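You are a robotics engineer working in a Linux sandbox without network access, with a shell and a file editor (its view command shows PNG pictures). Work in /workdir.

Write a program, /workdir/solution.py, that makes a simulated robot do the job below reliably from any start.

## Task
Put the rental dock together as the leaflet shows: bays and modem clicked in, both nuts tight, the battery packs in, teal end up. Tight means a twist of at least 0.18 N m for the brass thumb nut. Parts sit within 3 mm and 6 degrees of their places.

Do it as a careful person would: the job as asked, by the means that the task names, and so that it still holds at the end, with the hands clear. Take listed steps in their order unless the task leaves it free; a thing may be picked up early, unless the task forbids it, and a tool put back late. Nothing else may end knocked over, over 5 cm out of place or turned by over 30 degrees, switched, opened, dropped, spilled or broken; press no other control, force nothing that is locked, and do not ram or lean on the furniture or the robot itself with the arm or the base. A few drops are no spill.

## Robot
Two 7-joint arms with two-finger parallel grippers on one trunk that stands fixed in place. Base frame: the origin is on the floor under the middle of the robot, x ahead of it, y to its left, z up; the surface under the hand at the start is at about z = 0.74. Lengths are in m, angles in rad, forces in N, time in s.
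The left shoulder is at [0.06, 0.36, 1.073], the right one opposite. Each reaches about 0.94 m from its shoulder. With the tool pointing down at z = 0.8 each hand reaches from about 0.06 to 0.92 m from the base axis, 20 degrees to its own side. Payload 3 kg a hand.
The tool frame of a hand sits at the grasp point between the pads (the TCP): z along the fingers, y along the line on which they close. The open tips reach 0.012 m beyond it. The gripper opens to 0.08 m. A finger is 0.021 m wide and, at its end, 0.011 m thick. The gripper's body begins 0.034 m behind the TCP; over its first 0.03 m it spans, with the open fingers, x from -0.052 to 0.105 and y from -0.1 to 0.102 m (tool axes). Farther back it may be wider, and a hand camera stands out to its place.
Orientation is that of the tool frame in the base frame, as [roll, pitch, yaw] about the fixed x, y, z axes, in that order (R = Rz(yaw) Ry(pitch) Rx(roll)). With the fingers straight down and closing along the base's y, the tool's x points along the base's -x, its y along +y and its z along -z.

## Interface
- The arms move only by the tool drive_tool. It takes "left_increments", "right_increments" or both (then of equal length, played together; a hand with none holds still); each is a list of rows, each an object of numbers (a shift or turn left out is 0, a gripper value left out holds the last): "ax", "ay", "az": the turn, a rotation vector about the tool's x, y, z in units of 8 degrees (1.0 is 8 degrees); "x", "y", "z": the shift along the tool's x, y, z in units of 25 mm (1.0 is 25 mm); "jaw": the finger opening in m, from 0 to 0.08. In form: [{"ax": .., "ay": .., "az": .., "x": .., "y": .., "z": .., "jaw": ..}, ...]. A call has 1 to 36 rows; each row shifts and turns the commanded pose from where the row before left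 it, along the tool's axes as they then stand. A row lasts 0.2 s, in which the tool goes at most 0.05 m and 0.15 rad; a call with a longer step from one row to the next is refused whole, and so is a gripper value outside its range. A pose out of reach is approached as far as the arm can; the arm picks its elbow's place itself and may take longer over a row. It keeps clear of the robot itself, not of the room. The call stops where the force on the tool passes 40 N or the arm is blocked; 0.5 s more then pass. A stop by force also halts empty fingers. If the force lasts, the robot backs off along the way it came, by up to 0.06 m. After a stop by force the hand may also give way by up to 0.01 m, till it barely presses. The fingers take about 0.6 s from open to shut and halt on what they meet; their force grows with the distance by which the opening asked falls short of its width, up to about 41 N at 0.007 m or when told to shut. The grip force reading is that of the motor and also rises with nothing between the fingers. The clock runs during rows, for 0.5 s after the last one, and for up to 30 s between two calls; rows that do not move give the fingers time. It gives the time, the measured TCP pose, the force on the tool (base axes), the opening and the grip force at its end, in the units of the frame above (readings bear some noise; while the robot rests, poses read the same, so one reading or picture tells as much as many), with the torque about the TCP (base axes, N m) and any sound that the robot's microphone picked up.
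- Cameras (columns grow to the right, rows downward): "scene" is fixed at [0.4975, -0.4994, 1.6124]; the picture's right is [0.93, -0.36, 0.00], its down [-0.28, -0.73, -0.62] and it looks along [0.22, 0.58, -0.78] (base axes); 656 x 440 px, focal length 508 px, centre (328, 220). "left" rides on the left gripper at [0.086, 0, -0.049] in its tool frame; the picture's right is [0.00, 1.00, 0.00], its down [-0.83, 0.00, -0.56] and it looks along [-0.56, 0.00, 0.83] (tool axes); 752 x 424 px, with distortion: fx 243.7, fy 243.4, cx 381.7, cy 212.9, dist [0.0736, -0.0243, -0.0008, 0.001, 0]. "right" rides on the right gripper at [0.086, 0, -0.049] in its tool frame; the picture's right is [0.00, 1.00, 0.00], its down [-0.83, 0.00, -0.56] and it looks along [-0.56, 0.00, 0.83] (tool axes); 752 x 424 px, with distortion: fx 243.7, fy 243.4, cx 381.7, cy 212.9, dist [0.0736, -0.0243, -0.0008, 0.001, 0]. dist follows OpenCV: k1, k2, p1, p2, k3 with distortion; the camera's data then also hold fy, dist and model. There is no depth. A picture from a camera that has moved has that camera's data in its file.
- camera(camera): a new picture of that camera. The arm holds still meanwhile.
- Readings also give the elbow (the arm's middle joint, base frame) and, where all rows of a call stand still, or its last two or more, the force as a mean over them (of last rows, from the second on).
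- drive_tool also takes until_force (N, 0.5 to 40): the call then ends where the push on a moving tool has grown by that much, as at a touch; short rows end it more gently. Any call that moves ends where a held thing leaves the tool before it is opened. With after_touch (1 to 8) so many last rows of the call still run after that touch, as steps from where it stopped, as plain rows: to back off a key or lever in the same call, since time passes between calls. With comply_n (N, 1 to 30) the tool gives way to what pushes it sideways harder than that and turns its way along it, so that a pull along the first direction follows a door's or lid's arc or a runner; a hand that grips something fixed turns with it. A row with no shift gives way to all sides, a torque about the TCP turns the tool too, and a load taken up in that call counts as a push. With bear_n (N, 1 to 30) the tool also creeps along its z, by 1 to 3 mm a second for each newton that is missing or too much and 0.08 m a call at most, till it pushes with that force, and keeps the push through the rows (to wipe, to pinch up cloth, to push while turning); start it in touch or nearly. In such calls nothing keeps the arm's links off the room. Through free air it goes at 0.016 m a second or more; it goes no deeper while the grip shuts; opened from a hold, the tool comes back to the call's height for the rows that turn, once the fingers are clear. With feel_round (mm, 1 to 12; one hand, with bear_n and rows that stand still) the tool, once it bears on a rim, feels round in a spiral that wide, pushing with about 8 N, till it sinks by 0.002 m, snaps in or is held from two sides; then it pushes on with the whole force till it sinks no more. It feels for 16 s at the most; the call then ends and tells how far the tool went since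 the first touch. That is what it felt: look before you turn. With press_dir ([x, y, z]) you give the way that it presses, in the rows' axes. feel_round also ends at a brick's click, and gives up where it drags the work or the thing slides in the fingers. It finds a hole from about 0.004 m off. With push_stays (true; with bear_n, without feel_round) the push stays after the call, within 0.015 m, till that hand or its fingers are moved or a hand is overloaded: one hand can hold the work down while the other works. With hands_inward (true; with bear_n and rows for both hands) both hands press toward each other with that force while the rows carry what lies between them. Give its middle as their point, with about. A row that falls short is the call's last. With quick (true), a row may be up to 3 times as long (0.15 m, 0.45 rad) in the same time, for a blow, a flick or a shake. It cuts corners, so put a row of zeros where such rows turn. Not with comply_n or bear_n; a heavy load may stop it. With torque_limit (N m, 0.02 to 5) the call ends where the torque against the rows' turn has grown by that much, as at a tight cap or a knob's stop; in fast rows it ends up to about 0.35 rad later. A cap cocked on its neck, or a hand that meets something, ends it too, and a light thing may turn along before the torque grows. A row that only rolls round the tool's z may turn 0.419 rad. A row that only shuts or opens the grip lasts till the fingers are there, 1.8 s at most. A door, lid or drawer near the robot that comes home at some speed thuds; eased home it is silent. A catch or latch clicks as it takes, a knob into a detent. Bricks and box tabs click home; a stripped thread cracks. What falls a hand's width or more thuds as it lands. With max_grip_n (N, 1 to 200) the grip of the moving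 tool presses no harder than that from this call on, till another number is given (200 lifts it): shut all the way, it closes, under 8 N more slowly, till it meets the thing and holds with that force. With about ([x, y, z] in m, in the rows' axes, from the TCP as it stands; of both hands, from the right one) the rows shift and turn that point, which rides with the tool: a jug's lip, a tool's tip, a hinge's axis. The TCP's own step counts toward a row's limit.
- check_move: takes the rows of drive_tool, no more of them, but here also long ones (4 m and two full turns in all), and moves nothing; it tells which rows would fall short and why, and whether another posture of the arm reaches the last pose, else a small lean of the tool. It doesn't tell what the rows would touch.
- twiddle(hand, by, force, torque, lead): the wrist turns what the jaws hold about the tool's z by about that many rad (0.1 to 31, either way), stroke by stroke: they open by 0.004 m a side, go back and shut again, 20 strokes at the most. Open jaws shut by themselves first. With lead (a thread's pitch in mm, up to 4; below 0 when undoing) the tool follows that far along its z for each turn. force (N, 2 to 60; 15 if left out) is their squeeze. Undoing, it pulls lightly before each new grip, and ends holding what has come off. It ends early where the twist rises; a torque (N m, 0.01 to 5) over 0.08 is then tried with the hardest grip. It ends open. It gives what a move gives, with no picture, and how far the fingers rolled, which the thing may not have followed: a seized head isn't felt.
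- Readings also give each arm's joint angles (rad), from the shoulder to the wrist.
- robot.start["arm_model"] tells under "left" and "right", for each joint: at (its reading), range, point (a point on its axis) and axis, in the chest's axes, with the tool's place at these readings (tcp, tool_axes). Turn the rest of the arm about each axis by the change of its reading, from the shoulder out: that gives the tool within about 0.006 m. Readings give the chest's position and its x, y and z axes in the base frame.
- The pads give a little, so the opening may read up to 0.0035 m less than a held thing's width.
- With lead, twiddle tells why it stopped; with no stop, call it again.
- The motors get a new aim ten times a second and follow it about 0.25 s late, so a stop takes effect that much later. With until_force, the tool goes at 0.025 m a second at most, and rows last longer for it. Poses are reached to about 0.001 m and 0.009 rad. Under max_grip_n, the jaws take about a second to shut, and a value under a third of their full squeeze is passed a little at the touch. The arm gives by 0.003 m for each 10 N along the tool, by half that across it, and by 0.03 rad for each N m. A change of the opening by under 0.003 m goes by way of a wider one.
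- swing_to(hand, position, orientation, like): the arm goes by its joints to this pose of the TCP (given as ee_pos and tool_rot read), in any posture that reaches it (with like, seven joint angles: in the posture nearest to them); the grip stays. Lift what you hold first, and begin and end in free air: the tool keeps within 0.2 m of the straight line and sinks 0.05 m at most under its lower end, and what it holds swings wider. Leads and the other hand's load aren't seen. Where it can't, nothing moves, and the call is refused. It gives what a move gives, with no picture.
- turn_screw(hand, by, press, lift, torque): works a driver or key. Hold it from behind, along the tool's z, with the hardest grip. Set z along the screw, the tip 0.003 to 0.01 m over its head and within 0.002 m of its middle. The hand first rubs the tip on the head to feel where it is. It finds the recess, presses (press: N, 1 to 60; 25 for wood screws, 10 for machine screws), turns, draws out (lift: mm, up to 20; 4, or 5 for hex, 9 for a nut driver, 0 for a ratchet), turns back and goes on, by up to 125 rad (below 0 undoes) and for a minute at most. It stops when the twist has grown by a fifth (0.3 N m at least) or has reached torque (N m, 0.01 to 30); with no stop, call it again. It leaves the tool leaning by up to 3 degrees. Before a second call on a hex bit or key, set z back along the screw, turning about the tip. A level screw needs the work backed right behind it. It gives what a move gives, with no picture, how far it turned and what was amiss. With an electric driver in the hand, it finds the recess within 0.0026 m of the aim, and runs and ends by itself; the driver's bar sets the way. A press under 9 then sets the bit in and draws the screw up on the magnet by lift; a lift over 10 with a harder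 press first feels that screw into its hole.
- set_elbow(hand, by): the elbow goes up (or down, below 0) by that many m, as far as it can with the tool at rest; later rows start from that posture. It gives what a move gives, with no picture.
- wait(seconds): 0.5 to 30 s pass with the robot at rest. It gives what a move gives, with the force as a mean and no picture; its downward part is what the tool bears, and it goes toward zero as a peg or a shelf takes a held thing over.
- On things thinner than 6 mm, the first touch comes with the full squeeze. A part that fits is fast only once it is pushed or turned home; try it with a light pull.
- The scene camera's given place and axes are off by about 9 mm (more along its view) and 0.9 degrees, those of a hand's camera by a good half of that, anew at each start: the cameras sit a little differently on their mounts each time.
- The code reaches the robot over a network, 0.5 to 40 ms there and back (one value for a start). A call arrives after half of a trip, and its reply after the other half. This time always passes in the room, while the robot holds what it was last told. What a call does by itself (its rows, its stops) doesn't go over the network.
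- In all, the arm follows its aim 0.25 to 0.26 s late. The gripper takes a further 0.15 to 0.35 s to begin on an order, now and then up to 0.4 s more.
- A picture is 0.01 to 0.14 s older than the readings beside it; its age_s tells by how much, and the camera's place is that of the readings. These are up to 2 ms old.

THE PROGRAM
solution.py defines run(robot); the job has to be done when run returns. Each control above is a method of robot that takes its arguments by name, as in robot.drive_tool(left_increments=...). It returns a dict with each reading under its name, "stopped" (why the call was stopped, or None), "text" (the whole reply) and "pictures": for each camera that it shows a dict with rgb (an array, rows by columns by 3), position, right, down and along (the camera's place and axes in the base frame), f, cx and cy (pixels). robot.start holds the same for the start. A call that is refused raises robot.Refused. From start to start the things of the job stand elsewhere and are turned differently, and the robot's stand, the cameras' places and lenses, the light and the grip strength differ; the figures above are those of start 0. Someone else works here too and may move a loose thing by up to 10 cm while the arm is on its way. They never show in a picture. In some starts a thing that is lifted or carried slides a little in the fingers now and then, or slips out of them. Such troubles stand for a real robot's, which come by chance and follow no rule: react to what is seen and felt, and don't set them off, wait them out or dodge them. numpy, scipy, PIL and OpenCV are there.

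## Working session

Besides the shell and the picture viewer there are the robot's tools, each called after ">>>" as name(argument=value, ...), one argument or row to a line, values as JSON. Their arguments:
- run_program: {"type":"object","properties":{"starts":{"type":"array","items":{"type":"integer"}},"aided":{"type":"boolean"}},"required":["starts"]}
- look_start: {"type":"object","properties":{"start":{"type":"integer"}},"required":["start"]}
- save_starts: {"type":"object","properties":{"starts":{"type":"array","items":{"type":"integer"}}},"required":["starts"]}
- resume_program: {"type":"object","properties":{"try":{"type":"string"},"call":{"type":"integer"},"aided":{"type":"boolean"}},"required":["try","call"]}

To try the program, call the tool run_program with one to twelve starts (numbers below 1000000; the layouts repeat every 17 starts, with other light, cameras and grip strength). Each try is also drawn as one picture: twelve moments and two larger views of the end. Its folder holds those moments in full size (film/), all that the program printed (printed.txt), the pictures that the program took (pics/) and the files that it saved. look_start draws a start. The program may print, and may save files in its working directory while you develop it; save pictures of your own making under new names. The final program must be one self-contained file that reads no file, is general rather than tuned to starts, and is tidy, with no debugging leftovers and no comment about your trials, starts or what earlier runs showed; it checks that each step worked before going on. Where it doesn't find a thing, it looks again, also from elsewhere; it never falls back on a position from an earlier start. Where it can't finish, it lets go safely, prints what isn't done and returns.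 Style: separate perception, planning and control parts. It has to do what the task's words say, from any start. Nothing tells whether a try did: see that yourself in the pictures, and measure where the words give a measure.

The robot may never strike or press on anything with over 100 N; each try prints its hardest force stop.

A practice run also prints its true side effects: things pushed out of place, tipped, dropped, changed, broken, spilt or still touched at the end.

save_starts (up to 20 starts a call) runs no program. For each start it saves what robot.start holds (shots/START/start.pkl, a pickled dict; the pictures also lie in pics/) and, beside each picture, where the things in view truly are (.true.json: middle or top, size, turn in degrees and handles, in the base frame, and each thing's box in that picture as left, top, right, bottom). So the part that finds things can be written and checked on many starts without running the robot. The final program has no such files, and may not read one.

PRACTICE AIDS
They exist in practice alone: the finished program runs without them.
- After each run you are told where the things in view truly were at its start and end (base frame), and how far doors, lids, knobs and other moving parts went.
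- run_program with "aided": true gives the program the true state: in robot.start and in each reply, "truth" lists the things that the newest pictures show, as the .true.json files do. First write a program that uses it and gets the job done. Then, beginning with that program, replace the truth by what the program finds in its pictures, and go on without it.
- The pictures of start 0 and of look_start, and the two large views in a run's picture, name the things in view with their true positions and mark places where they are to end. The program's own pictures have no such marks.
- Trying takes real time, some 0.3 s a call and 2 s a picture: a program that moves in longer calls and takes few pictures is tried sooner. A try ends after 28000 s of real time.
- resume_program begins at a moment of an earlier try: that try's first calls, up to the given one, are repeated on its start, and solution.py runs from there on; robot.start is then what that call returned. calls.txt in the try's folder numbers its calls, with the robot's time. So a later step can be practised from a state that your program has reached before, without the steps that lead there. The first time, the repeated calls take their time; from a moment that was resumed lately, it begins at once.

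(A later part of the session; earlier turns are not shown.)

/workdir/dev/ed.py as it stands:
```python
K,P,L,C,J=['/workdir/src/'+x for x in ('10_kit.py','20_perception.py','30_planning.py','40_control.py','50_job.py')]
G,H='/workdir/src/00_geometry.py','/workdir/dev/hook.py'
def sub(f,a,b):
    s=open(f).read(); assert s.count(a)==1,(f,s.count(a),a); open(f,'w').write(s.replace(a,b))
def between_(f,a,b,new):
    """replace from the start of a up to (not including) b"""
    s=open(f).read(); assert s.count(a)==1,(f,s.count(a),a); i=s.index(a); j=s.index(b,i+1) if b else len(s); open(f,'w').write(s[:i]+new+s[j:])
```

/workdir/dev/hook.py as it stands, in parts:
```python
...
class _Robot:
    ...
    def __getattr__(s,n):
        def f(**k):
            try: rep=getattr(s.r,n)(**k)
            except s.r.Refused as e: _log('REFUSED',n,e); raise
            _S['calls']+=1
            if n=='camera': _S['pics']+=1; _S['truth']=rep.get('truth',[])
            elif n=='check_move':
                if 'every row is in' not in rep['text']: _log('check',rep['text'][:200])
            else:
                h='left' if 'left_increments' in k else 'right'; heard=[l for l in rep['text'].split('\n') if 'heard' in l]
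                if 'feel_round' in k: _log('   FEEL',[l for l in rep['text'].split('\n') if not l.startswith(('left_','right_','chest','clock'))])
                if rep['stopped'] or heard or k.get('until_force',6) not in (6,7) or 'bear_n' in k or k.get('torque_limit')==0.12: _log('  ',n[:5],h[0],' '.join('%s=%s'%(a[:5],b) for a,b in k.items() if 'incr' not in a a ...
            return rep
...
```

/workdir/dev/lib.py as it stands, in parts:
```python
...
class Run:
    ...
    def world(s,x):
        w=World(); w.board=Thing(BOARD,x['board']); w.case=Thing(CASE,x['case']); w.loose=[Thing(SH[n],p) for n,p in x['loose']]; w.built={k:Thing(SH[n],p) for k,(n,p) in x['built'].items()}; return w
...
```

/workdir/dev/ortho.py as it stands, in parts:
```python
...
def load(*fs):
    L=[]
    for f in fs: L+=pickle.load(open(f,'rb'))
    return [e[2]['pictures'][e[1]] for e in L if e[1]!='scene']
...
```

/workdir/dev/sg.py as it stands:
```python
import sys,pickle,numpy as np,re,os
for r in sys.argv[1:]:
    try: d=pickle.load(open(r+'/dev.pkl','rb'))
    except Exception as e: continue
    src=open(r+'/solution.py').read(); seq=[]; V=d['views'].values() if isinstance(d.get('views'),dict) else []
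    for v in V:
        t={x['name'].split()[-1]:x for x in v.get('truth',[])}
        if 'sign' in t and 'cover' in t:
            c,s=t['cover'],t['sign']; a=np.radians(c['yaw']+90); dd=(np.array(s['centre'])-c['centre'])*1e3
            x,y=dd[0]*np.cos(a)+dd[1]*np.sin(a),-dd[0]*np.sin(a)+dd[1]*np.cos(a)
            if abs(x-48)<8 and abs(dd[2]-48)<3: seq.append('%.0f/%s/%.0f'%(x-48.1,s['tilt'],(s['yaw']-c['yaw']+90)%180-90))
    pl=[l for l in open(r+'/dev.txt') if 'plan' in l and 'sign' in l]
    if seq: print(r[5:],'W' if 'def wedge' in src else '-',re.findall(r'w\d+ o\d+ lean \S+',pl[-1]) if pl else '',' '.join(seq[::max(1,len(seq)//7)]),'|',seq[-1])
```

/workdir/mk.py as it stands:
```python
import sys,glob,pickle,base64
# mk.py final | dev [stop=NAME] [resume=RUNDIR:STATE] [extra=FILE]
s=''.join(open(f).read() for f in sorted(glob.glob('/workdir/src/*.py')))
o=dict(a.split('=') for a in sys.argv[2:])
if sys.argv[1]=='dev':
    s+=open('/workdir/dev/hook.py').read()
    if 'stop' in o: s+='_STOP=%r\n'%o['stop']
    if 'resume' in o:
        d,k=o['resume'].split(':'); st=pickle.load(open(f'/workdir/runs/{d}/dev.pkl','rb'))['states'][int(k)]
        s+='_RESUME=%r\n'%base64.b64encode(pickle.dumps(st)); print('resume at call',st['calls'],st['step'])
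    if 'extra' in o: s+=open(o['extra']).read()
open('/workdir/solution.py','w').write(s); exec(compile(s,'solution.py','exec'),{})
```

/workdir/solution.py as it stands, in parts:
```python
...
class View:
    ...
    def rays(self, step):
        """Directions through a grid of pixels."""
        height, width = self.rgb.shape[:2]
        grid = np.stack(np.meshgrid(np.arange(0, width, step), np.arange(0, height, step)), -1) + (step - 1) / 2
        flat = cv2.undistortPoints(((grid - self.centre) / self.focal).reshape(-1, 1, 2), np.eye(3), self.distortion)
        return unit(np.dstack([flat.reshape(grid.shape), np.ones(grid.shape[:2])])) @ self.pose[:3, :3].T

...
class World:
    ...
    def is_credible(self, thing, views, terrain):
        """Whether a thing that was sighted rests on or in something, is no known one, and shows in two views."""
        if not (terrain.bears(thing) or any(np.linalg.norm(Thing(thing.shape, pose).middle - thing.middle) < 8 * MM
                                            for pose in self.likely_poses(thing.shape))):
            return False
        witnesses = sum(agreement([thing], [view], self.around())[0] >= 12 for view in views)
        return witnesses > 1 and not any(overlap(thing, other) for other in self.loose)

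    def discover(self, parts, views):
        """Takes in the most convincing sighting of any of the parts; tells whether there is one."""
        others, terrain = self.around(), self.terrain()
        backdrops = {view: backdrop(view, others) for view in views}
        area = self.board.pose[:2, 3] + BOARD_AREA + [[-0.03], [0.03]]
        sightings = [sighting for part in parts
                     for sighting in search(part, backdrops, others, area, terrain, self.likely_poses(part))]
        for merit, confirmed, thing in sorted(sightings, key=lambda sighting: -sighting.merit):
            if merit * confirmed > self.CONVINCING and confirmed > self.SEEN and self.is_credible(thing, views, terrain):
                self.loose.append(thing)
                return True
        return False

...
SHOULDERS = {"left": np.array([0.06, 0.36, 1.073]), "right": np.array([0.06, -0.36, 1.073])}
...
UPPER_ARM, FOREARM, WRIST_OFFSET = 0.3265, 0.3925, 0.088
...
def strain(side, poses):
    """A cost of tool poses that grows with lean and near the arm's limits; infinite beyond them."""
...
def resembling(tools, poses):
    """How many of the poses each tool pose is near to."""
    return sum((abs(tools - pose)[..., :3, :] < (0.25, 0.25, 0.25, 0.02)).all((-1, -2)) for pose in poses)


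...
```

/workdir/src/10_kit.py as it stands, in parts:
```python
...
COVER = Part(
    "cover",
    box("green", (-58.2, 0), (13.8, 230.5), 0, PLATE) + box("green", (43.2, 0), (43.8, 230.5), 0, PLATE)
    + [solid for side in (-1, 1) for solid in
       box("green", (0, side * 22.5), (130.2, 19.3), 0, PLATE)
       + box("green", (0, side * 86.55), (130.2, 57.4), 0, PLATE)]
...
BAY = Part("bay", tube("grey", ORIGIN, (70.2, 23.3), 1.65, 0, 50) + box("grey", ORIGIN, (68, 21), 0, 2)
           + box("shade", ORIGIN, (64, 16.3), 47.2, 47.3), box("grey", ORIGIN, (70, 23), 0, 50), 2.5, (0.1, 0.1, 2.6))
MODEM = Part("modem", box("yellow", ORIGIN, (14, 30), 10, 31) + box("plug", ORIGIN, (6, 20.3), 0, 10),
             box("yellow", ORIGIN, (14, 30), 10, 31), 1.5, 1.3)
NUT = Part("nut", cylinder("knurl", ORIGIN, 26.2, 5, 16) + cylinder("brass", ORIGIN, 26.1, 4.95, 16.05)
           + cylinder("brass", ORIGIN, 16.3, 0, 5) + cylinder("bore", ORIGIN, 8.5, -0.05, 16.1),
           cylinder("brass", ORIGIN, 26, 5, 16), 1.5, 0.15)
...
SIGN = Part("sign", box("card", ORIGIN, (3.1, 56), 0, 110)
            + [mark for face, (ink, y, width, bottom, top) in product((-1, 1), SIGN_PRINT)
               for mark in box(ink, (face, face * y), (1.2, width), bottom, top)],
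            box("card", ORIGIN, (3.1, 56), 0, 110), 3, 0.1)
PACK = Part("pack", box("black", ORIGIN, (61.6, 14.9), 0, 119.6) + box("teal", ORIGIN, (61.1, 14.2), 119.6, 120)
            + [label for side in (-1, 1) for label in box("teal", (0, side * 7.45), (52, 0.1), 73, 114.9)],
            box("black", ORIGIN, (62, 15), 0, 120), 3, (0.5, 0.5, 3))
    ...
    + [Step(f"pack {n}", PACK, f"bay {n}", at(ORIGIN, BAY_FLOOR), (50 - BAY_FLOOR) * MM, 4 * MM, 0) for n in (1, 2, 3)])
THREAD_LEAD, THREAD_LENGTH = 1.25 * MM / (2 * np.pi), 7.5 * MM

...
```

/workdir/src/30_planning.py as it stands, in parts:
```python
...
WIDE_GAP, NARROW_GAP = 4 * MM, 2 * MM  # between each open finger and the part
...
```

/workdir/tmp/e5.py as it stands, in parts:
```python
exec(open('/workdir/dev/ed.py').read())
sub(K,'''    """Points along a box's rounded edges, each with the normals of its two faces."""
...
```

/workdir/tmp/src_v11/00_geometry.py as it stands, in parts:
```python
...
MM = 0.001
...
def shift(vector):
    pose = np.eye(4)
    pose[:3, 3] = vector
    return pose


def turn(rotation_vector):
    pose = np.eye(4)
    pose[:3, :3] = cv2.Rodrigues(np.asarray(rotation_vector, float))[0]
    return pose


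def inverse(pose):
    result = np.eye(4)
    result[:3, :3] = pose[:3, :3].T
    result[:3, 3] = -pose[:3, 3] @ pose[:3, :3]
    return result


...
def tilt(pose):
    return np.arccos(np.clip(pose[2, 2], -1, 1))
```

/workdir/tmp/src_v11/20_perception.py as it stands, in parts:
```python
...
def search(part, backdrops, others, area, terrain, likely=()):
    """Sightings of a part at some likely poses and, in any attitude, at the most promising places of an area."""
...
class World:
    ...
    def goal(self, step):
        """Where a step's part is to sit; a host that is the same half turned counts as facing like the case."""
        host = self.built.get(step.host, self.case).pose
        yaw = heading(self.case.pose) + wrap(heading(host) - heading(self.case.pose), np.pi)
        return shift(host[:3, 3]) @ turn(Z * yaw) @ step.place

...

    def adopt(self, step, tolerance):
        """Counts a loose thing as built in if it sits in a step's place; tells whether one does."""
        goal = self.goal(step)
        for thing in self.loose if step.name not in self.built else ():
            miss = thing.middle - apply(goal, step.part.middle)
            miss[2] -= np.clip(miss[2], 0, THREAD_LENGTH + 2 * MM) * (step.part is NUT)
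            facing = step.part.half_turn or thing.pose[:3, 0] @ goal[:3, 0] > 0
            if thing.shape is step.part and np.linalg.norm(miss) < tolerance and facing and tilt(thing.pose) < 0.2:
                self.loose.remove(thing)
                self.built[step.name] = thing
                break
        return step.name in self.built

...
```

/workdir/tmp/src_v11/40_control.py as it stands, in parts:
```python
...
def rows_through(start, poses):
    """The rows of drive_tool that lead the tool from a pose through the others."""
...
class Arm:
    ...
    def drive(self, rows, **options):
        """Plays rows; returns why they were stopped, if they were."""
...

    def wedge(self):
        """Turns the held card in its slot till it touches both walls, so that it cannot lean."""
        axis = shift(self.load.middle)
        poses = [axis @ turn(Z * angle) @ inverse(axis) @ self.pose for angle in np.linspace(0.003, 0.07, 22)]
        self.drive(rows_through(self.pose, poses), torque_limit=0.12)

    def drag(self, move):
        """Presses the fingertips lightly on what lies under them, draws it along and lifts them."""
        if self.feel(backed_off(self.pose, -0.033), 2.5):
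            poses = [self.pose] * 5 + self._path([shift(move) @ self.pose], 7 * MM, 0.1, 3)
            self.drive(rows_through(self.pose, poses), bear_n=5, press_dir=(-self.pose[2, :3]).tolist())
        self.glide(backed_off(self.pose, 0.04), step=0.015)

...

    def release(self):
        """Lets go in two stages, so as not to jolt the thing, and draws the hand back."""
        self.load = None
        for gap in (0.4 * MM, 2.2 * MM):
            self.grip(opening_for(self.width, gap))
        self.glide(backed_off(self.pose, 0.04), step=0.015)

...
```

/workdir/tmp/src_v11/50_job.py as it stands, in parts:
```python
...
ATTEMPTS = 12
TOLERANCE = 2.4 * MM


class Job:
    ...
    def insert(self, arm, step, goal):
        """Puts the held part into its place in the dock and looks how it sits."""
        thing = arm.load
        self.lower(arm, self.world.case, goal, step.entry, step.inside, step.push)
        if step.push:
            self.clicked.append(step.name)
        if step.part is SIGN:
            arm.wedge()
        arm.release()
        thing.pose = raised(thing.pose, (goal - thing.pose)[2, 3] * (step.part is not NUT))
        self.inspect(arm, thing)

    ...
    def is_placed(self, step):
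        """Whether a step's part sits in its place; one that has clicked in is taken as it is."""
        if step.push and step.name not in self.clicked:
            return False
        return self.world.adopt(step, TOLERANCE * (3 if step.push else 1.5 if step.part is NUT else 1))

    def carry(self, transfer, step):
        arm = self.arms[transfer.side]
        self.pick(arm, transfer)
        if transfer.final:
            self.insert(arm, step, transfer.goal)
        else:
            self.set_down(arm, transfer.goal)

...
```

```bash
cd /workdir && python - <<'E'
exec(open('dev/ed.py').read())
between_(C,"    def wedge(self):","    def drag(",'''    def wedge(self):
        """Turns the held card in its slot till it touches both walls, so that it cannot lean, and lets go of it."""
        axis = shift(self.load.middle)
        poses = [axis @ turn(Z * angle) @ inverse(axis) @ self.pose for angle in np.linspace(0.003, 0.08, 26)]
        self.drive(rows_through(self.pose, poses), torque_limit=0.22)
        self.release(gaps=[WIDE_GAP])

''')
sub(C,'''    def release(self):
        """Lets go in two stages, so as not to jolt the thing, and draws the hand back."""
        self.load = None
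        for gap in (0.4 * MM, 2.2 * MM):''','''    def release(self, gaps=(0.4 * MM, 2.2 * MM)):
        """Lets go in stages, so as not to jolt the thing, and draws the hand back."""
        self.load = None
        for gap in gaps:''')
sub(J,'''            arm.wedge()
        arm.release()
''','''            arm.wedge()
        else:
            arm.release()
''')
sub(J,"TOLERANCE = 2.4 * MM\n","")
between_(J,'''        """Whether a step's part sits in its place; one that has clicked''',"    def carry(",'''        """Whether a step's part sits in its place, and has clicked if it is to."""
        return (not step.push or step.name in self.clicked) and self.world.adopt(step)

''')
sub(K,"THREAD_LEAD, THREAD_LENGTH =",'''# How far off in millimetres, and how aslant, a part may seem to sit and count as in its place.
LEEWAY = {BAY: (7, 0.2), MODEM: (7, 0.2), COVER: (2.4, 0.2), NUT: (3.6, 0.2), SIGN: (3.6, 0.035), PACK: (2.4, 0.2)}
THREAD_LEAD, THREAD_LENGTH =''')
sub(P,"    def adopt(self, step, tolerance):","    def adopt(self, step):")
sub(P,'''        goal = self.goal(step)
        for thing in self.loose if''','''        goal, (offset, slant) = self.goal(step), LEEWAY[step.part]
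        for thing in self.loose if''')
sub(P,"np.linalg.norm(miss) < tolerance and facing and tilt(thing.pose) < 0.2:","np.linalg.norm(miss) < offset * MM and facing and tilt(thing.pose) < slant:")
sub(H,"k.get('torque_limit')==0.12","k.get('torque_limit')==0.22")
E
awk 'length>120{print FILENAME": "FNR": "$0}' src/*.py
```

```text
src/20_perception.py: 317:     material, depth = (cv2.resize(field.reshape(rays.shape[:2]).astype(np.float32), size, interpolation=cv2.INTER_NEAREST)
src/20_perception.py: 457:     poses[:, :3, 3] = random.choice(grid, count, p=chances / chances.sum()) + random.uniform(-0.5, 0.5, (count, 3)) * step
src/20_perception.py: 665:             if merit * confirmed > self.CONVINCING and confirmed > self.SEEN and self.is_credible(thing, views, terrain):
src/30_planning.py: 47:     return UPPER_ARM + FOREARM - np.hypot(along, np.linalg.norm(flange - along[..., None] * axis, axis=-1) - WRIST_OFFSET)
src/30_planning.py: 226:         self.costs[:, usable] = [strain(side, tools) + tools[:, 2, 1] ** 2 + 0.25 * tight + 3 * resembling(tools, shunned)
src/30_planning.py: 246:         quarters = [(outside[:, :2] * signs > 0.1 * outside[:, :2].max(0)).all(1) for signs in product((-1, 1), repeat=2)]
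```

```bash
cd /workdir && python - <<'E'
exec(open('dev/ed.py').read())
sub(P,'''    material, depth = (cv2.resize(field.reshape(rays.shape[:2]).astype(np.float32), size, interpolation=cv2.INTER_NEAREST)
''','''    material, depth = (cv2.resize(np.float32(field).reshape(rays.shape[:2]), size, interpolation=cv2.INTER_NEAREST)
''')
sub(P,'''    poses[:, :3, 3] = random.choice(grid, count, p=chances / chances.sum()) + random.uniform(-0.5, 0.5, (count, 3)) * step
''','''    poses[:, :3, 3] = random.choice(grid, count, p=chances / chances.sum())
    poses[:, :3, 3] += random.uniform(-0.5, 0.5, (count, 3)) * step
''')
sub(P,'''        for merit, confirmed, thing in sorted(sightings, key=lambda sighting: -sighting.merit):
            if merit * confirmed > self.CONVINCING and confirmed > self.SEEN and self.is_credible(thing, views, terrain):
''','''        for merit, seen, thing in sorted(sightings, key=lambda sighting: -sighting.merit):
            if merit * seen > self.CONVINCING and seen > self.SEEN and self.is_credible(thing, views, terrain):
''')
sub(L,'''    return UPPER_ARM + FOREARM - np.hypot(along, np.linalg.norm(flange - along[..., None] * axis, axis=-1) - WRIST_OFFSET)
''','''    across = np.linalg.norm(flange - along[..., None] * axis, axis=-1)
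    return UPPER_ARM + FOREARM - np.hypot(along, across - WRIST_OFFSET)
''')
sub(L,'''        self.costs[:, usable] = [strain(side, tools) + tools[:, 2, 1] ** 2 + 0.25 * tight + 3 * resembling(tools, shunned)
                                 for side in SHOULDERS]
''','''        either_hand = tools[:, 2, 1] ** 2 + 0.25 * tight + 3 * resembling(tools, shunned)
        self.costs[:, usable] = [strain(side, tools) + either_hand for side in SHOULDERS]
''')
sub(L,'''        quarters = [(outside[:, :2] * signs > 0.1 * outside[:, :2].max(0)).all(1) for signs in product((-1, 1), repeat=2)]
''','''        outward = outside[:, :2] / outside[:, :2].max(0)
        quarters = [(outward * signs > 0.1).all(1) for signs in product((-1, 1), repeat=2)]
''')
E
awk 'length>120{print FILENAME": "FNR": "$0}' src/*.py; python mk.py final; python -m pyflakes solution.py 2>&1 | head; python mk.py dev; export OMP_NUM_THREADS=1; timeout 300 python dev/p1.py 3 | cut -c1-600
```

```text
python3.13: No module named pyflakes
2194 410
bay 3188 0.4s; modem 4410 0.3s; nut 2520 0.2s; cover 1146 0.6s; sign 4615 0.5s; pack 2490 0.3s; 
3 |bay l w23|bay l w23 c0.1|bay l w70 l0.3/0.3 c0.5|mod l w30|cov r w71 l0.5/0.5|nut r w26|nut l w26|sig r w56|pac r w62 l0.1/0.1|pac r w15 c0.1|pac r w62 l0.1/0.1 4s
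```

>>> run_program(
  starts=[77,78,79,80,81,82,83,84,85,86],
  aided=true,
)

```text
start 77: the program ran to its end; ended at 1101 s after 619 calls; force stops 0; side effects: none; picture: runs/036_start77/film.png
truly, at the start (base frame, m): dock cover middle [0.82, -0.04, 0.771], turned -90.0 degrees; rent sign middle [0.815, -0.3, 0.803], turned -90.0 degrees; slim battery pack middle [0.625, -0.22, 0.808], turned -90.0 degrees; slim battery pack middle [0.625, -0.275, 0.808], turned -90.0 degrees; slim battery pack middle [0.625, -0.33, 0.808], turned -90.0 degrees; charging bay middle [0.527, 0.191, 0.773], turned 5.0 degrees; charging bay middle [0.542, -0.052, 0.773], turned 150.0 degrees; charging bay middle [0.859, 0.206, 0.773], turned 88.0 degrees; modem plug middle [0.576, 0.303, 0.763], turned 96.0 degrees; brass thumb nut middle [0.692, 0.266, 0.756], turned -166.0 degrees; brass thumb nut middle [0.755, 0.15, 0.756], turned 8.0 degrees; rental dock case middle [0.65, -0.04, 0.783], turned -90.0 degrees; rental dock board middle [0.735, -0.04, 0.758], turned -90.0 degrees
truly, at the end (base frame, m): dock cover middle [0.65, -0.04, 0.807], turned -90.0 degrees; rent sign middle [0.699, -0.04, 0.855], turned -90.0 degrees; slim battery pack middle [0.634, 0.004, 0.828], turned -90.0 degrees; slim battery pack middle [0.636, -0.041, 0.828], turned -90.0 degrees; slim battery pack middle [0.635, -0.086, 0.828], turned -91.0 degrees; charging bay middle [0.635, -0.04, 0.785], turned -90.0 degrees; charging bay middle [0.635, 0.005, 0.785], turned -91.0 degrees; charging bay middle [0.635, -0.085, 0.785], turned -91.0 degrees; brass thumb nut middle [0.635, -0.135, 0.808], turned 109.0 degrees; brass thumb nut middle [0.636, 0.055,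 0.808], turned 92.0 degrees
The dock is put together.

start 78: the program ran to its end; ended at 1127 s after 650 calls; force stops 0; side effects: none; picture: runs/036_start78/film.png
truly, at the start (base frame, m): dock cover middle [0.82, 0.06, 0.771], turned -90.0 degrees; rent sign middle [0.815, -0.2, 0.803], turned -90.0 degrees; slim battery pack middle [0.625, -0.12, 0.808], turned -90.0 degrees; slim battery pack middle [0.625, -0.175, 0.808], turned -90.0 degrees; slim battery pack middle [0.625, -0.23, 0.808], turned -90.0 degrees; charging bay middle [0.568, 0.277, 0.773], turned -3.0 degrees; charging bay middle [0.669, 0.301, 0.773], turned 88.0 degrees; charging bay middle [0.818, 0.364, 0.773], turned -161.0 degrees; modem plug middle [0.607, 0.272, 0.763], turned -60.0 degrees; brass thumb nut middle [0.9, 0.206, 0.756], turned 166.0 degrees; brass thumb nut middle [0.529, 0.192, 0.756], turned 85.0 degrees; rental dock case middle [0.65, 0.06, 0.783], turned -90.0 degrees; rental dock board middle [0.735, 0.06, 0.758], turned -90.0 degrees
truly, at the end (base frame, m): dock cover middle [0.651, 0.059, 0.807], turned -89.0 degrees; rent sign middle [0.699, 0.06, 0.855], turned -88.0 degrees; slim battery pack middle [0.634, 0.103, 0.828], turned -88.0 degrees; slim battery pack middle [0.636, 0.058, 0.828], turned -89.0 degrees; slim battery pack middle [0.637, 0.013, 0.828], turned -89.0 degrees; charging bay middle [0.635, 0.103, 0.785], turned 92.0 degrees; charging bay middle [0.635, 0.058, 0.785], turned -89.0 degrees; charging bay middle [0.636, 0.013, 0.785], turned -89.0 degrees; brass thumb nut middle [0.637, -0.037, 0.808], turned 59.0 degrees; brass thumb nut middle [0.634, 0.153, 0.808], turned -61.0 degrees
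The dock is put together.

start 79: the program ran to its end; ended at 1142 s after 697 calls; force stops 0; side effects: none; picture: runs/036_start79/film.png
truly, at the start (base frame, m): dock cover middle [0.833, 0.007, 0.771], turned 81.0 degrees; rent sign middle [0.815, -0.3, 0.803], turned -90.0 degrees; slim battery pack middle [0.625, -0.22, 0.808], turned -90.0 degrees; slim battery pack middle [0.625, -0.275, 0.808], turned -90.0 degrees; slim battery pack middle [0.625, -0.33, 0.808], turned -90.0 degrees; charging bay middle [0.806, 0.227, 0.773], turned -170.0 degrees; charging bay middle [0.737, 0.278, 0.773], turned -65.0 degrees; charging bay middle [0.664, 0.202, 0.773], turned 106.0 degrees; modem plug middle [0.542, 0.226, 0.763], turned -100.0 degrees; brass thumb nut middle [0.53, 0.168, 0.756], turned 170.0 degrees; brass thumb nut middle [0.684, 0.351, 0.751], turned 15.0 degrees; rental dock case middle [0.65, -0.04, 0.783], turned -90.0 degrees; rental dock board middle [0.735, -0.04, 0.758], turned -90.0 degrees
truly, at the end (base frame, m): dock cover middle [0.654, -0.041, 0.807], turned -91.0 degrees; rent sign middle [0.701, -0.041, 0.855], turned -90.0 degrees; slim battery pack middle [0.638, 0.004, 0.828], turned -90.0 degrees; slim battery pack middle [0.638, -0.04, 0.828], turned -91.0 degrees; slim battery pack middle [0.638, -0.086, 0.829], turned -90.0 degrees; charging bay middle [0.638, -0.04, 0.785], turned -91.0 degrees; charging bay middle [0.638, -0.085, 0.786], turned -91.0 degrees; charging bay middle [0.638, 0.005, 0.785], turned 90.0 degrees; brass thumb nut middle [0.639, 0.055, 0.808], turned 124.0 degrees; brass thumb nut middle [0.637, -0.135, 0.808], turned -93.0 degrees
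The dock is put together.

start 80: the program ran to its end; ended at 1313 s after 791 calls; force stops 0; side effects: none; picture: runs/036_start80/film.png
truly, at the start (base frame, m): dock cover middle [0.876, -0.026, 0.771], turned 71.0 degrees; rent sign middle [0.865, -0.3, 0.803], turned -90.0 degrees; slim battery pack middle [0.675, -0.22, 0.808], turned -90.0 degrees; slim battery pack middle [0.675, -0.275, 0.808], turned -90.0 degrees; slim battery pack middle [0.675, -0.33, 0.808], turned -90.0 degrees; charging bay middle [0.669, 0.319, 0.773], turned 36.0 degrees; charging bay middle [0.587, 0.069, 0.773], turned -168.0 degrees; charging bay middle [0.833, 0.262, 0.773], turned -178.0 degrees; modem plug middle [0.587, -0.048, 0.763], turned 39.0 degrees; brass thumb nut middle [0.678, 0.219, 0.756], turned 69.0 degrees; brass thumb nut middle [0.585, 0.165, 0.756], turned -33.0 degrees; rental dock case middle [0.7, -0.04, 0.783], turned -90.0 degrees
truly, at the end (base frame, m): dock cover middle [0.698, -0.041, 0.807], turned -90.0 degrees; rent sign middle [0.746, -0.041, 0.855], turned -89.0 degrees; slim battery pack middle [0.684, 0.003, 0.828], turned -90.0 degrees; slim battery pack middle [0.683, -0.041, 0.828], turned -90.0 degrees; slim battery pack middle [0.685, -0.087, 0.828], turned -90.0 degrees; charging bay middle [0.684, -0.087, 0.785], turned 90.0 degrees; charging bay middle [0.684, 0.003, 0.785], turned 90.0 degrees; charging bay middle [0.684, -0.042, 0.785], turned -90.0 degrees; brass thumb nut middle [0.684, -0.137, 0.808], turned 29.0 degrees; brass thumb nut middle [0.684, 0.053, 0.808], turned -46.0 degrees
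bay 2: the bay slipped out of the fingers
The dock is put together.

start 81: the program ran to its end; ended at 1054 s after 618 calls; force stops 0; side effects: none; picture: runs/036_start81/film.png
truly, at the start (base frame, m): dock cover middle [0.82, -0.04, 0.771], turned -90.0 degrees; rent sign middle [0.815, -0.3, 0.803], turned -90.0 degrees; slim battery pack middle [0.625, -0.22, 0.808], turned -90.0 degrees; slim battery pack middle [0.625, -0.275, 0.808], turned -90.0 degrees; slim battery pack middle [0.625, -0.33, 0.808], turned -90.0 degrees; charging bay middle [0.757, 0.317, 0.773], turned 42.0 degrees; charging bay middle [0.528, 0.246, 0.773], turned 9.0 degrees; charging bay middle [0.601, 0.292, 0.773], turned 144.0 degrees; modem plug middle [0.535, -0.004, 0.763], turned -83.0 degrees; brass thumb nut middle [0.634, 0.122, 0.756], turned -73.0 degrees; brass thumb nut middle [0.721, 0.223, 0.756], turned 134.0 degrees; rental dock case middle [0.65, -0.04, 0.783], turned -90.0 degrees; rental dock board middle [0.735, -0.04, 0.758], turned -90.0 degrees
truly, at the end (base frame, m): dock cover middle [0.65, -0.035, 0.807], turned -91.0 degrees; rent sign middle [0.697, -0.036, 0.855], turned -90.0 degrees; slim battery pack middle [0.635, 0.01, 0.828], turned -91.0 degrees; slim battery pack middle [0.634, -0.034, 0.828], turned -91.0 degrees; slim battery pack middle [0.634, -0.08, 0.828], turned -91.0 degrees; charging bay middle [0.634, -0.08, 0.785], turned 89.0 degrees; charging bay middle [0.635, 0.01, 0.785], turned -92.0 degrees; charging bay middle [0.634, -0.035, 0.785], turned -91.0 degrees; brass thumb nut middle [0.636, 0.06, 0.808], turned -25.0 degrees; brass thumb nut middle [0.633, -0.13, 0.808], turned 13.0 degrees
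The dock is put together.

start 82: the program ran to its end; ended at 1377 s after 851 calls; force stops 0; side effects: none; picture: runs/036_start82/film.png
truly, at the start (base frame, m): dock cover middle [0.861, -0.029, 0.771], turned -85.0 degrees; rent sign middle [0.815, -0.3, 0.803], turned -90.0 degrees; slim battery pack middle [0.625, -0.22, 0.808], turned -90.0 degrees; slim battery pack middle [0.625, -0.275, 0.808], turned -90.0 degrees; slim battery pack middle [0.625, -0.33, 0.808], turned -90.0 degrees; charging bay middle [0.537, 0.14, 0.773], turned -174.0 degrees; charging bay middle [0.644, 0.19, 0.773], turned -132.0 degrees; charging bay middle [0.696, 0.303, 0.773], turned 135.0 degrees; modem plug middle [0.756, 0.237, 0.763], turned -90.0 degrees; brass thumb nut middle [0.533, 0.209, 0.756], turned 147.0 degrees; brass thumb nut middle [0.851, 0.234, 0.756], turned 54.0 degrees; rental dock case middle [0.65, -0.04, 0.783], turned -90.0 degrees; rental dock board middle [0.735, -0.04, 0.758], turned -90.0 degrees
truly, at the end (base frame, m): dock cover middle [0.648, -0.038, 0.807], turned -90.0 degrees; rent sign middle [0.698, -0.038, 0.855], turned -90.0 degrees; slim battery pack middle [0.633, 0.008, 0.828], turned -90.0 degrees; slim battery pack middle [0.634, -0.038, 0.828], turned -90.0 degrees; slim battery pack middle [0.633, -0.081, 0.828], turned -90.0 degrees; charging bay middle [0.633, 0.008, 0.785], turned -90.0 degrees; charging bay middle [0.633, -0.037, 0.785], turned -90.0 degrees; charging bay middle [0.633, -0.082, 0.785], turned 90.0 degrees; brass thumb nut middle [0.634, 0.058, 0.808], turned -128.0 degrees; brass thumb nut middle [0.633, -0.132, 0.808], turned -37.0 degrees
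bay 2: the bay slipped out of the fingers
bay 3: the bay slipped out of the fingers
nut 2: the fingers did not close well on the nut
The dock is put together.

start 83: the program ran to its end; ended at 1182 s after 707 calls; force stops 0; side effects: none; picture: runs/036_start83/film.png
truly, at the start (base frame, m): dock cover middle [0.847, -0.076, 0.771], turned 109.0 degrees; rent sign middle [0.815, -0.35, 0.803], turned -90.0 degrees; slim battery pack middle [0.625, -0.27, 0.808], turned -90.0 degrees; slim battery pack middle [0.625, -0.325, 0.808], turned -90.0 degrees; slim battery pack middle [0.625, -0.38, 0.808], turned -90.0 degrees; charging bay middle [0.772, 0.26, 0.773], turned -67.0 degrees; charging bay middle [0.676, 0.274, 0.773], turned -31.0 degrees; charging bay middle [0.772, 0.174, 0.773], turned -150.0 degrees; modem plug middle [0.577, 0.054, 0.763], turned 140.0 degrees; brass thumb nut middle [0.855, 0.101, 0.756], turned -83.0 degrees; brass thumb nut middle [0.534, 0.205, 0.756], turned -111.0 degrees; rental dock case middle [0.65, -0.09, 0.783], turned -90.0 degrees; rental dock board middle [0.735, -0.09, 0.758], turned -90.0 degrees
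truly, at the end (base frame, m): dock cover middle [0.651, -0.088, 0.807], turned -90.0 degrees; rent sign middle [0.698, -0.088, 0.855], turned -89.0 degrees; slim battery pack middle [0.636, -0.043, 0.828], turned -91.0 degrees; slim battery pack middle [0.635, -0.088, 0.828], turned -90.0 degrees; slim battery pack middle [0.635, -0.134, 0.828], turned 90.0 degrees; charging bay middle [0.636, -0.133, 0.785], turned 90.0 degrees; charging bay middle [0.636, -0.088, 0.785], turned -90.0 degrees; charging bay middle [0.636, -0.043, 0.785], turned -91.0 degrees; brass thumb nut middle [0.635, -0.183, 0.808], turned 175.0 degrees; brass thumb nut middle [0.636, 0.007, 0.808], turned 91.0 degrees
nut 2: the nut slipped out of the fingers
The dock is put together.

start 84: the program ran to its end; ended at 1209 s after 722 calls; force stops 0; side effects: none; picture: runs/036_start84/film.png
truly, at the start (base frame, m): dock cover middle [0.839, -0.018, 0.771], turned 77.0 degrees; rent sign middle [0.815, -0.3, 0.803], turned -90.0 degrees; slim battery pack middle [0.625, -0.22, 0.808], turned -90.0 degrees; slim battery pack middle [0.625, -0.275, 0.808], turned -90.0 degrees; slim battery pack middle [0.625, -0.33, 0.808], turned -90.0 degrees; charging bay middle [0.629, 0.222, 0.773], turned -78.0 degrees; charging bay middle [0.848, 0.208, 0.773], turned 169.0 degrees; charging bay middle [0.542, 0.192, 0.773], turned -173.0 degrees; modem plug middle [0.552, -0.038, 0.763], turned -123.0 degrees; brass thumb nut middle [0.611, 0.311, 0.756], turned -68.0 degrees; brass thumb nut middle [0.66, 0.296, 0.756], turned 17.0 degrees; rental dock case middle [0.65, -0.04, 0.783], turned -90.0 degrees; rental dock board middle [0.735, -0.04, 0.758], turned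 -90.0 degrees
truly, at the end (base frame, m): dock cover middle [0.653, -0.04, 0.807], turned -91.0 degrees; rent sign middle [0.701, -0.042, 0.855], turned -90.0 degrees; slim battery pack middle [0.639, 0.007, 0.828], turned -91.0 degrees; slim battery pack middle [0.638, -0.039, 0.828], turned -90.0 degrees; slim battery pack middle [0.637, -0.085, 0.828], turned -91.0 degrees; charging bay middle [0.638, -0.039, 0.785], turned 89.0 degrees; charging bay middle [0.637, -0.084, 0.785], turned 89.0 degrees; charging bay middle [0.638, 0.006, 0.785], turned 89.0 degrees; brass thumb nut middle [0.636, -0.134, 0.808], turned -127.0 degrees; brass thumb nut middle [0.639, 0.056, 0.808], turned -48.0 degrees
bay 1: the bay slipped out of the fingers
bay 3: the bay slipped out of the fingers
The dock is put together.

start 85: the program ran to its end; ended at 1154 s after 673 calls; force stops 0; side effects: none; picture: runs/036_start85/film.png
truly, at the start (base frame, m): dock cover middle [0.82, 0.06, 0.771], turned -90.0 degrees; rent sign middle [0.815, -0.2, 0.803], turned -90.0 degrees; slim battery pack middle [0.625, -0.12, 0.808], turned -90.0 degrees; slim battery pack middle [0.625, -0.175, 0.808], turned -90.0 degrees; slim battery pack middle [0.625, -0.23, 0.808], turned -90.0 degrees; charging bay middle [0.607, 0.225, 0.773], turned -66.0 degrees; charging bay middle [0.794, 0.343, 0.773], turned -175.0 degrees; charging bay middle [0.594, 0.43, 0.773], turned 150.0 degrees; modem plug middle [0.556, -0.028, 0.763], turned 30.0 degrees; brass thumb nut middle [0.88, 0.21, 0.756], turned -152.0 degrees; brass thumb nut middle [0.752, 0.389, 0.756], turned 79.0 degrees; rental dock case middle [0.65, 0.06, 0.783], turned -90.0 degrees; rental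 dock board middle [0.735, 0.06, 0.758], turned -90.0 degrees
truly, at the end (base frame, m): dock cover middle [0.651, 0.06, 0.807], turned -91.0 degrees; rent sign middle [0.7, 0.06, 0.855], turned -90.0 degrees; slim battery pack middle [0.638, 0.106, 0.828], turned -91.0 degrees; slim battery pack middle [0.636, 0.062, 0.828], turned -91.0 degrees; slim battery pack middle [0.636, 0.015, 0.828], turned -91.0 degrees; charging bay middle [0.637, 0.106, 0.785], turned -91.0 degrees; charging bay middle [0.636, 0.061, 0.785], turned -91.0 degrees; charging bay middle [0.636, 0.016, 0.785], turned -91.0 degrees; brass thumb nut middle [0.635, -0.034, 0.808], turned 82.0 degrees; brass thumb nut middle [0.637, 0.156, 0.808], turned -43.0 degrees
The dock is put together.

start 86: the program ran to its end; ended at 1125 s after 646 calls; force stops 0; side effects: none; picture: runs/036_start86/film.png
truly, at the start (base frame, m): dock cover middle [0.8, -0.126, 0.771], turned 92.0 degrees; rent sign middle [0.815, -0.3, 0.803], turned -90.0 degrees; slim battery pack middle [0.625, -0.22, 0.808], turned -90.0 degrees; slim battery pack middle [0.625, -0.275, 0.808], turned -90.0 degrees; slim battery pack middle [0.625, -0.33, 0.808], turned -90.0 degrees; charging bay middle [0.865, 0.219, 0.773], turned -5.0 degrees; charging bay middle [0.789, 0.298, 0.773], turned -119.0 degrees; charging bay middle [0.6, 0.323, 0.773], turned -59.0 degrees; modem plug middle [0.818, 0.246, 0.763], turned 159.0 degrees; brass thumb nut middle [0.851, 0.15, 0.756], turned -14.0 degrees; brass thumb nut middle [0.714, 0.112, 0.756], turned 164.0 degrees; rental dock case middle [0.65, -0.04, 0.783], turned -90.0 degrees; rental dock board middle [0.735, -0.04, 0.758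], turned -90.0 degrees
truly, at the end (base frame, m): dock cover middle [0.656, -0.04, 0.807], turned -92.0 degrees; rent sign middle [0.705, -0.041, 0.855], turned -91.0 degrees; slim battery pack middle [0.641, 0.005, 0.828], turned -92.0 degrees; slim battery pack middle [0.64, -0.04, 0.828], turned -92.0 degrees; slim battery pack middle [0.639, -0.086, 0.828], turned -92.0 degrees; charging bay middle [0.638, -0.085, 0.785], turned -92.0 degrees; charging bay middle [0.64, -0.04, 0.785], turned -92.0 degrees; charging bay middle [0.641, 0.005, 0.785], turned -92.0 degrees; brass thumb nut middle [0.637, -0.135, 0.808], turned -134.0 degrees; brass thumb nut middle [0.643, 0.055, 0.808], turned -129.0 degrees
The dock is put together.
```

```bash
cd /workdir; cat > dev/cs.py <<'E'
import sys,pickle,numpy as np,re
for r in sys.argv[1:]:
    out=[];step=''
    for l in open(r+'/dev.txt'):
        m=re.search(r'== (.*) state',l)
        if m: step=m.group(1)
        if ' screw ' in l: step+='S'
        m=re.search(r'follow#(\d+) case .* d \((\S+) (\S+) \S+\) \(\S+ \S+ (\S+)\)',l)
        if m:
            x,y,a=map(float,m.groups()[1:])
            if np.hypot(x,y)>1.6 or abs(a)>0.6: out.append('%s#%s(%.1f %.1f %.1f°)'%(step,m.group(1),x,y,a))
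    print(r[5:],' '.join(out))
E
python dev/cs.py runs/036*; python dev/sg.py runs/036*; grep -n -E '==|FEEL|until=25|inspect|snap' runs/036_start79/dev.txt | head -40 | cut -c1-200
```

```text
036_start77 
036_start78 cover#45(-2.9 0.5 1.9°)
036_start79 sign#87(2.3 -0.8 0.3°)
036_start80 
036_start81 nut 2S#69(0.5 3.0 -0.9°)
036_start82 nut 1S#72(-2.0 0.7 0.6°) nut 2S#88(-0.1 2.5 -0.0°)
036_start83 
036_start84 nut 1S#65(1.2 0.9 -0.9°) nut 2S#77(0.2 0.0 -0.8°)
036_start85 nut 2S#74(0.2 1.9 -0.4°)
036_start86 bay 2#18(2.4 1.1 -0.1°)
036_start77 W ['w56 o64 lean 0.0/0.0'] 1/1/0 1/1/0 1/1/0 1/1/0 1/1/0 1/1/0 1/1/0 1/1/0 | 1/1/0
036_start78 W ['w56 o64 lean 0.0/0.0'] -0/0/1 -0/0/1 -0/0/1 -0/0/1 -0/0/1 -0/0/1 -0/0/1 -0/0/1 | -0/0/1
036_start79 W ['w56 o64 lean 0.0/0.0'] 2/2/1 -1/1/1 -1/1/1 -1/1/1 -1/1/1 -1/1/1 -1/1/1 -1/1/1 -1/1/1 | -1/1/1
036_start80 W ['w56 o64 lean 0.0/0.1'] 2/2/1 2/2/1 2/2/1 2/2/1 4/4/0 4/4/0 4/4/0 4/4/0 -0/0/1 | -0/0/1
036_start81 W ['w56 o64 lean 0.0/0.0'] -1/1/1 -1/1/1 -1/1/1 -1/1/1 -1/1/1 -1/1/1 -1/1/1 -1/1/1 | -1/1/1
036_start82 W ['w56 o64 lean 0.0/0.0'] 3/3/0 1/1/1 2/1/1 2/1/1 2/1/1 2/2/1 2/2/1 2/2/0 2/2/0 | 2/2/0
036_start83 W ['w56 o64 lean 0.0/0.0'] -0/0/1 -0/0/1 -0/0/1 -0/0/1 -1/0/1 -1/0/1 -1/0/1 -1/0/1 | -1/0/1
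036_start84 W ['w56 o64 lean 0.0/0.0'] -0/0/1 -0/0/1 -0/0/1 -0/0/1 -0/0/1 -0/0/1 -0/0/1 -0/0/1 | -0/0/1
036_start85 W ['w56 o64 lean 0.0/0.0'] 1/1/1 1/1/1 1/1/1 1/1/1 1/1/1 1/1/1 1/1/1 1/1/1 | 1/1/1
036_start86 W ['w56 o64 lean 0.0/0.0'] 1/1/1 1/1/1 1/1/1 1/1/1 1/2/1 1/2/1 1/2/1 1/2/1 | 1/2/1
13:  87    91 == bay 1 state 0 real 327
25: 124   163    FEEL ["left joints allow a turn about the tool's z of: [1.571, -5.236]", 'the left tool went since the first touch: [0.0001, 0.0001, -0.0065]', 'heard: snap', 'stopped in row 2 (left 
26: 124   163    drive l bear_=25 feel_=4 (0.6364 0.0048 0.8088) F (0.4 0.0 -0.2) T0.00 w 0.0226 row 2: it sank and bears again, or is held from two sides heard: snap
27: 125   167    drive l until=25 (0.6366 0.0047 0.8088) F (-0.1 0.9 1.2) T0.00 w 0.0226 row 14: touch
30: 131   176    inspect (0.1 0.1 0.2) tilt 0.5
31: 131   176 == bay 1 state 1 real 421
32: 131   176 == bay 2 state 2 real 421
44: 167   218    drive l until=25 (0.6350 -0.0405 0.8133) F (-4.5 6.0 12.6) T-0.02 w 0.022  heard: snap
47: 172   227    inspect (-0.1 -0.0 0.2) tilt 0.1
48: 172   227 == bay 2 state 3 real 496
49: 172   227 == bay 3 state 4 real 496
61: 208   266    drive l until=25 (0.6356 -0.0856 0.8146) F (-3.1 3.1 9.4) T0.00 w 0.0223  heard: snap
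64: 213   275    inspect (0.4 -0.1 0.9) tilt 0.4
65: 213   275 == bay 3 state 5 real 567
66: 213   275 == modem state 6 real 567
78: 246   311    drive l until=25 (0.6958 0.0300 0.7916) F (-4.4 4.6 16.0) T0.00 w 0.0288  heard: snap
81: 251   321    inspect (0.0 0.0 -0.4) tilt 2.0
82: 251   321 == modem state 7 real 631
83: 251   321 == cover state 8 real 631
97: 292   373    inspect (1.0 -1.2 -0.4) tilt 0.1
98: 292   373 == cover state 9 real 719
99: 292   373 == nut 1 state 10 real 719
113: 330   420    inspect (-0.1 0.2 7.8) tilt 0.4
114: 330   420 == nut 1 state 11 real 774
122: 384   591    inspect (0.1 -0.3 -0.2) tilt 0.4
123: 384   591 == nut 2 state 12 real 1102
135: 415   629    FEEL ["left joints allow a turn about the tool's z of: [4.189, -2.967]", 'the left tool went since the first touch: [-0.0012, 0.0005, -0.0099]', 'stopped in row 2 (left hand): it san
139: 420   637    inspect (-1.4 1.2 8.0) tilt 0.4
140: 420   637 == nut 2 state 13 real 1170
149: 491   854    inspect (-0.1 0.0 -0.4) tilt 0.2
150: 491   854 == sign state 14 real 1548
165: 526   901    inspect (1.8 0.5 -0.3) tilt 2.1
166: 526   901 == sign state 15 real 1626
178: 557   931    FEEL ["right joints allow a turn about the tool's z of: [5.061, -1.396]", 'the right tool went since the first touch: [-0.0002, -0.0001, -0.0004]']
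183: 562   957    inspect (-1.8 1.1 -0.1) tilt 0.3
184: 562   957 == sign state 16 real 1715
185: 562   957 == pack 1 state 17 real 1715
200: 604  1010    inspect (-0.4 -0.9 -0.8) tilt 0.5
201: 604  1010 == pack 1 state 18 real 1795
202: 604  1010 == pack 2 state 19 real 1795
```

```bash
cd /workdir && cp -r src tmp/src_v12 && python mk.py final && wc -l solution.py && grep -n -i -E 'truth|pickle|open\(|_log|debug' solution.py; rm -rf runs/029*/pics runs/034*/pics runs/035*/pics; df -h /workdir | tail -1
```

```text
2048 solution.py
/dev/vda        252G  3.6G   78G   5% /
```

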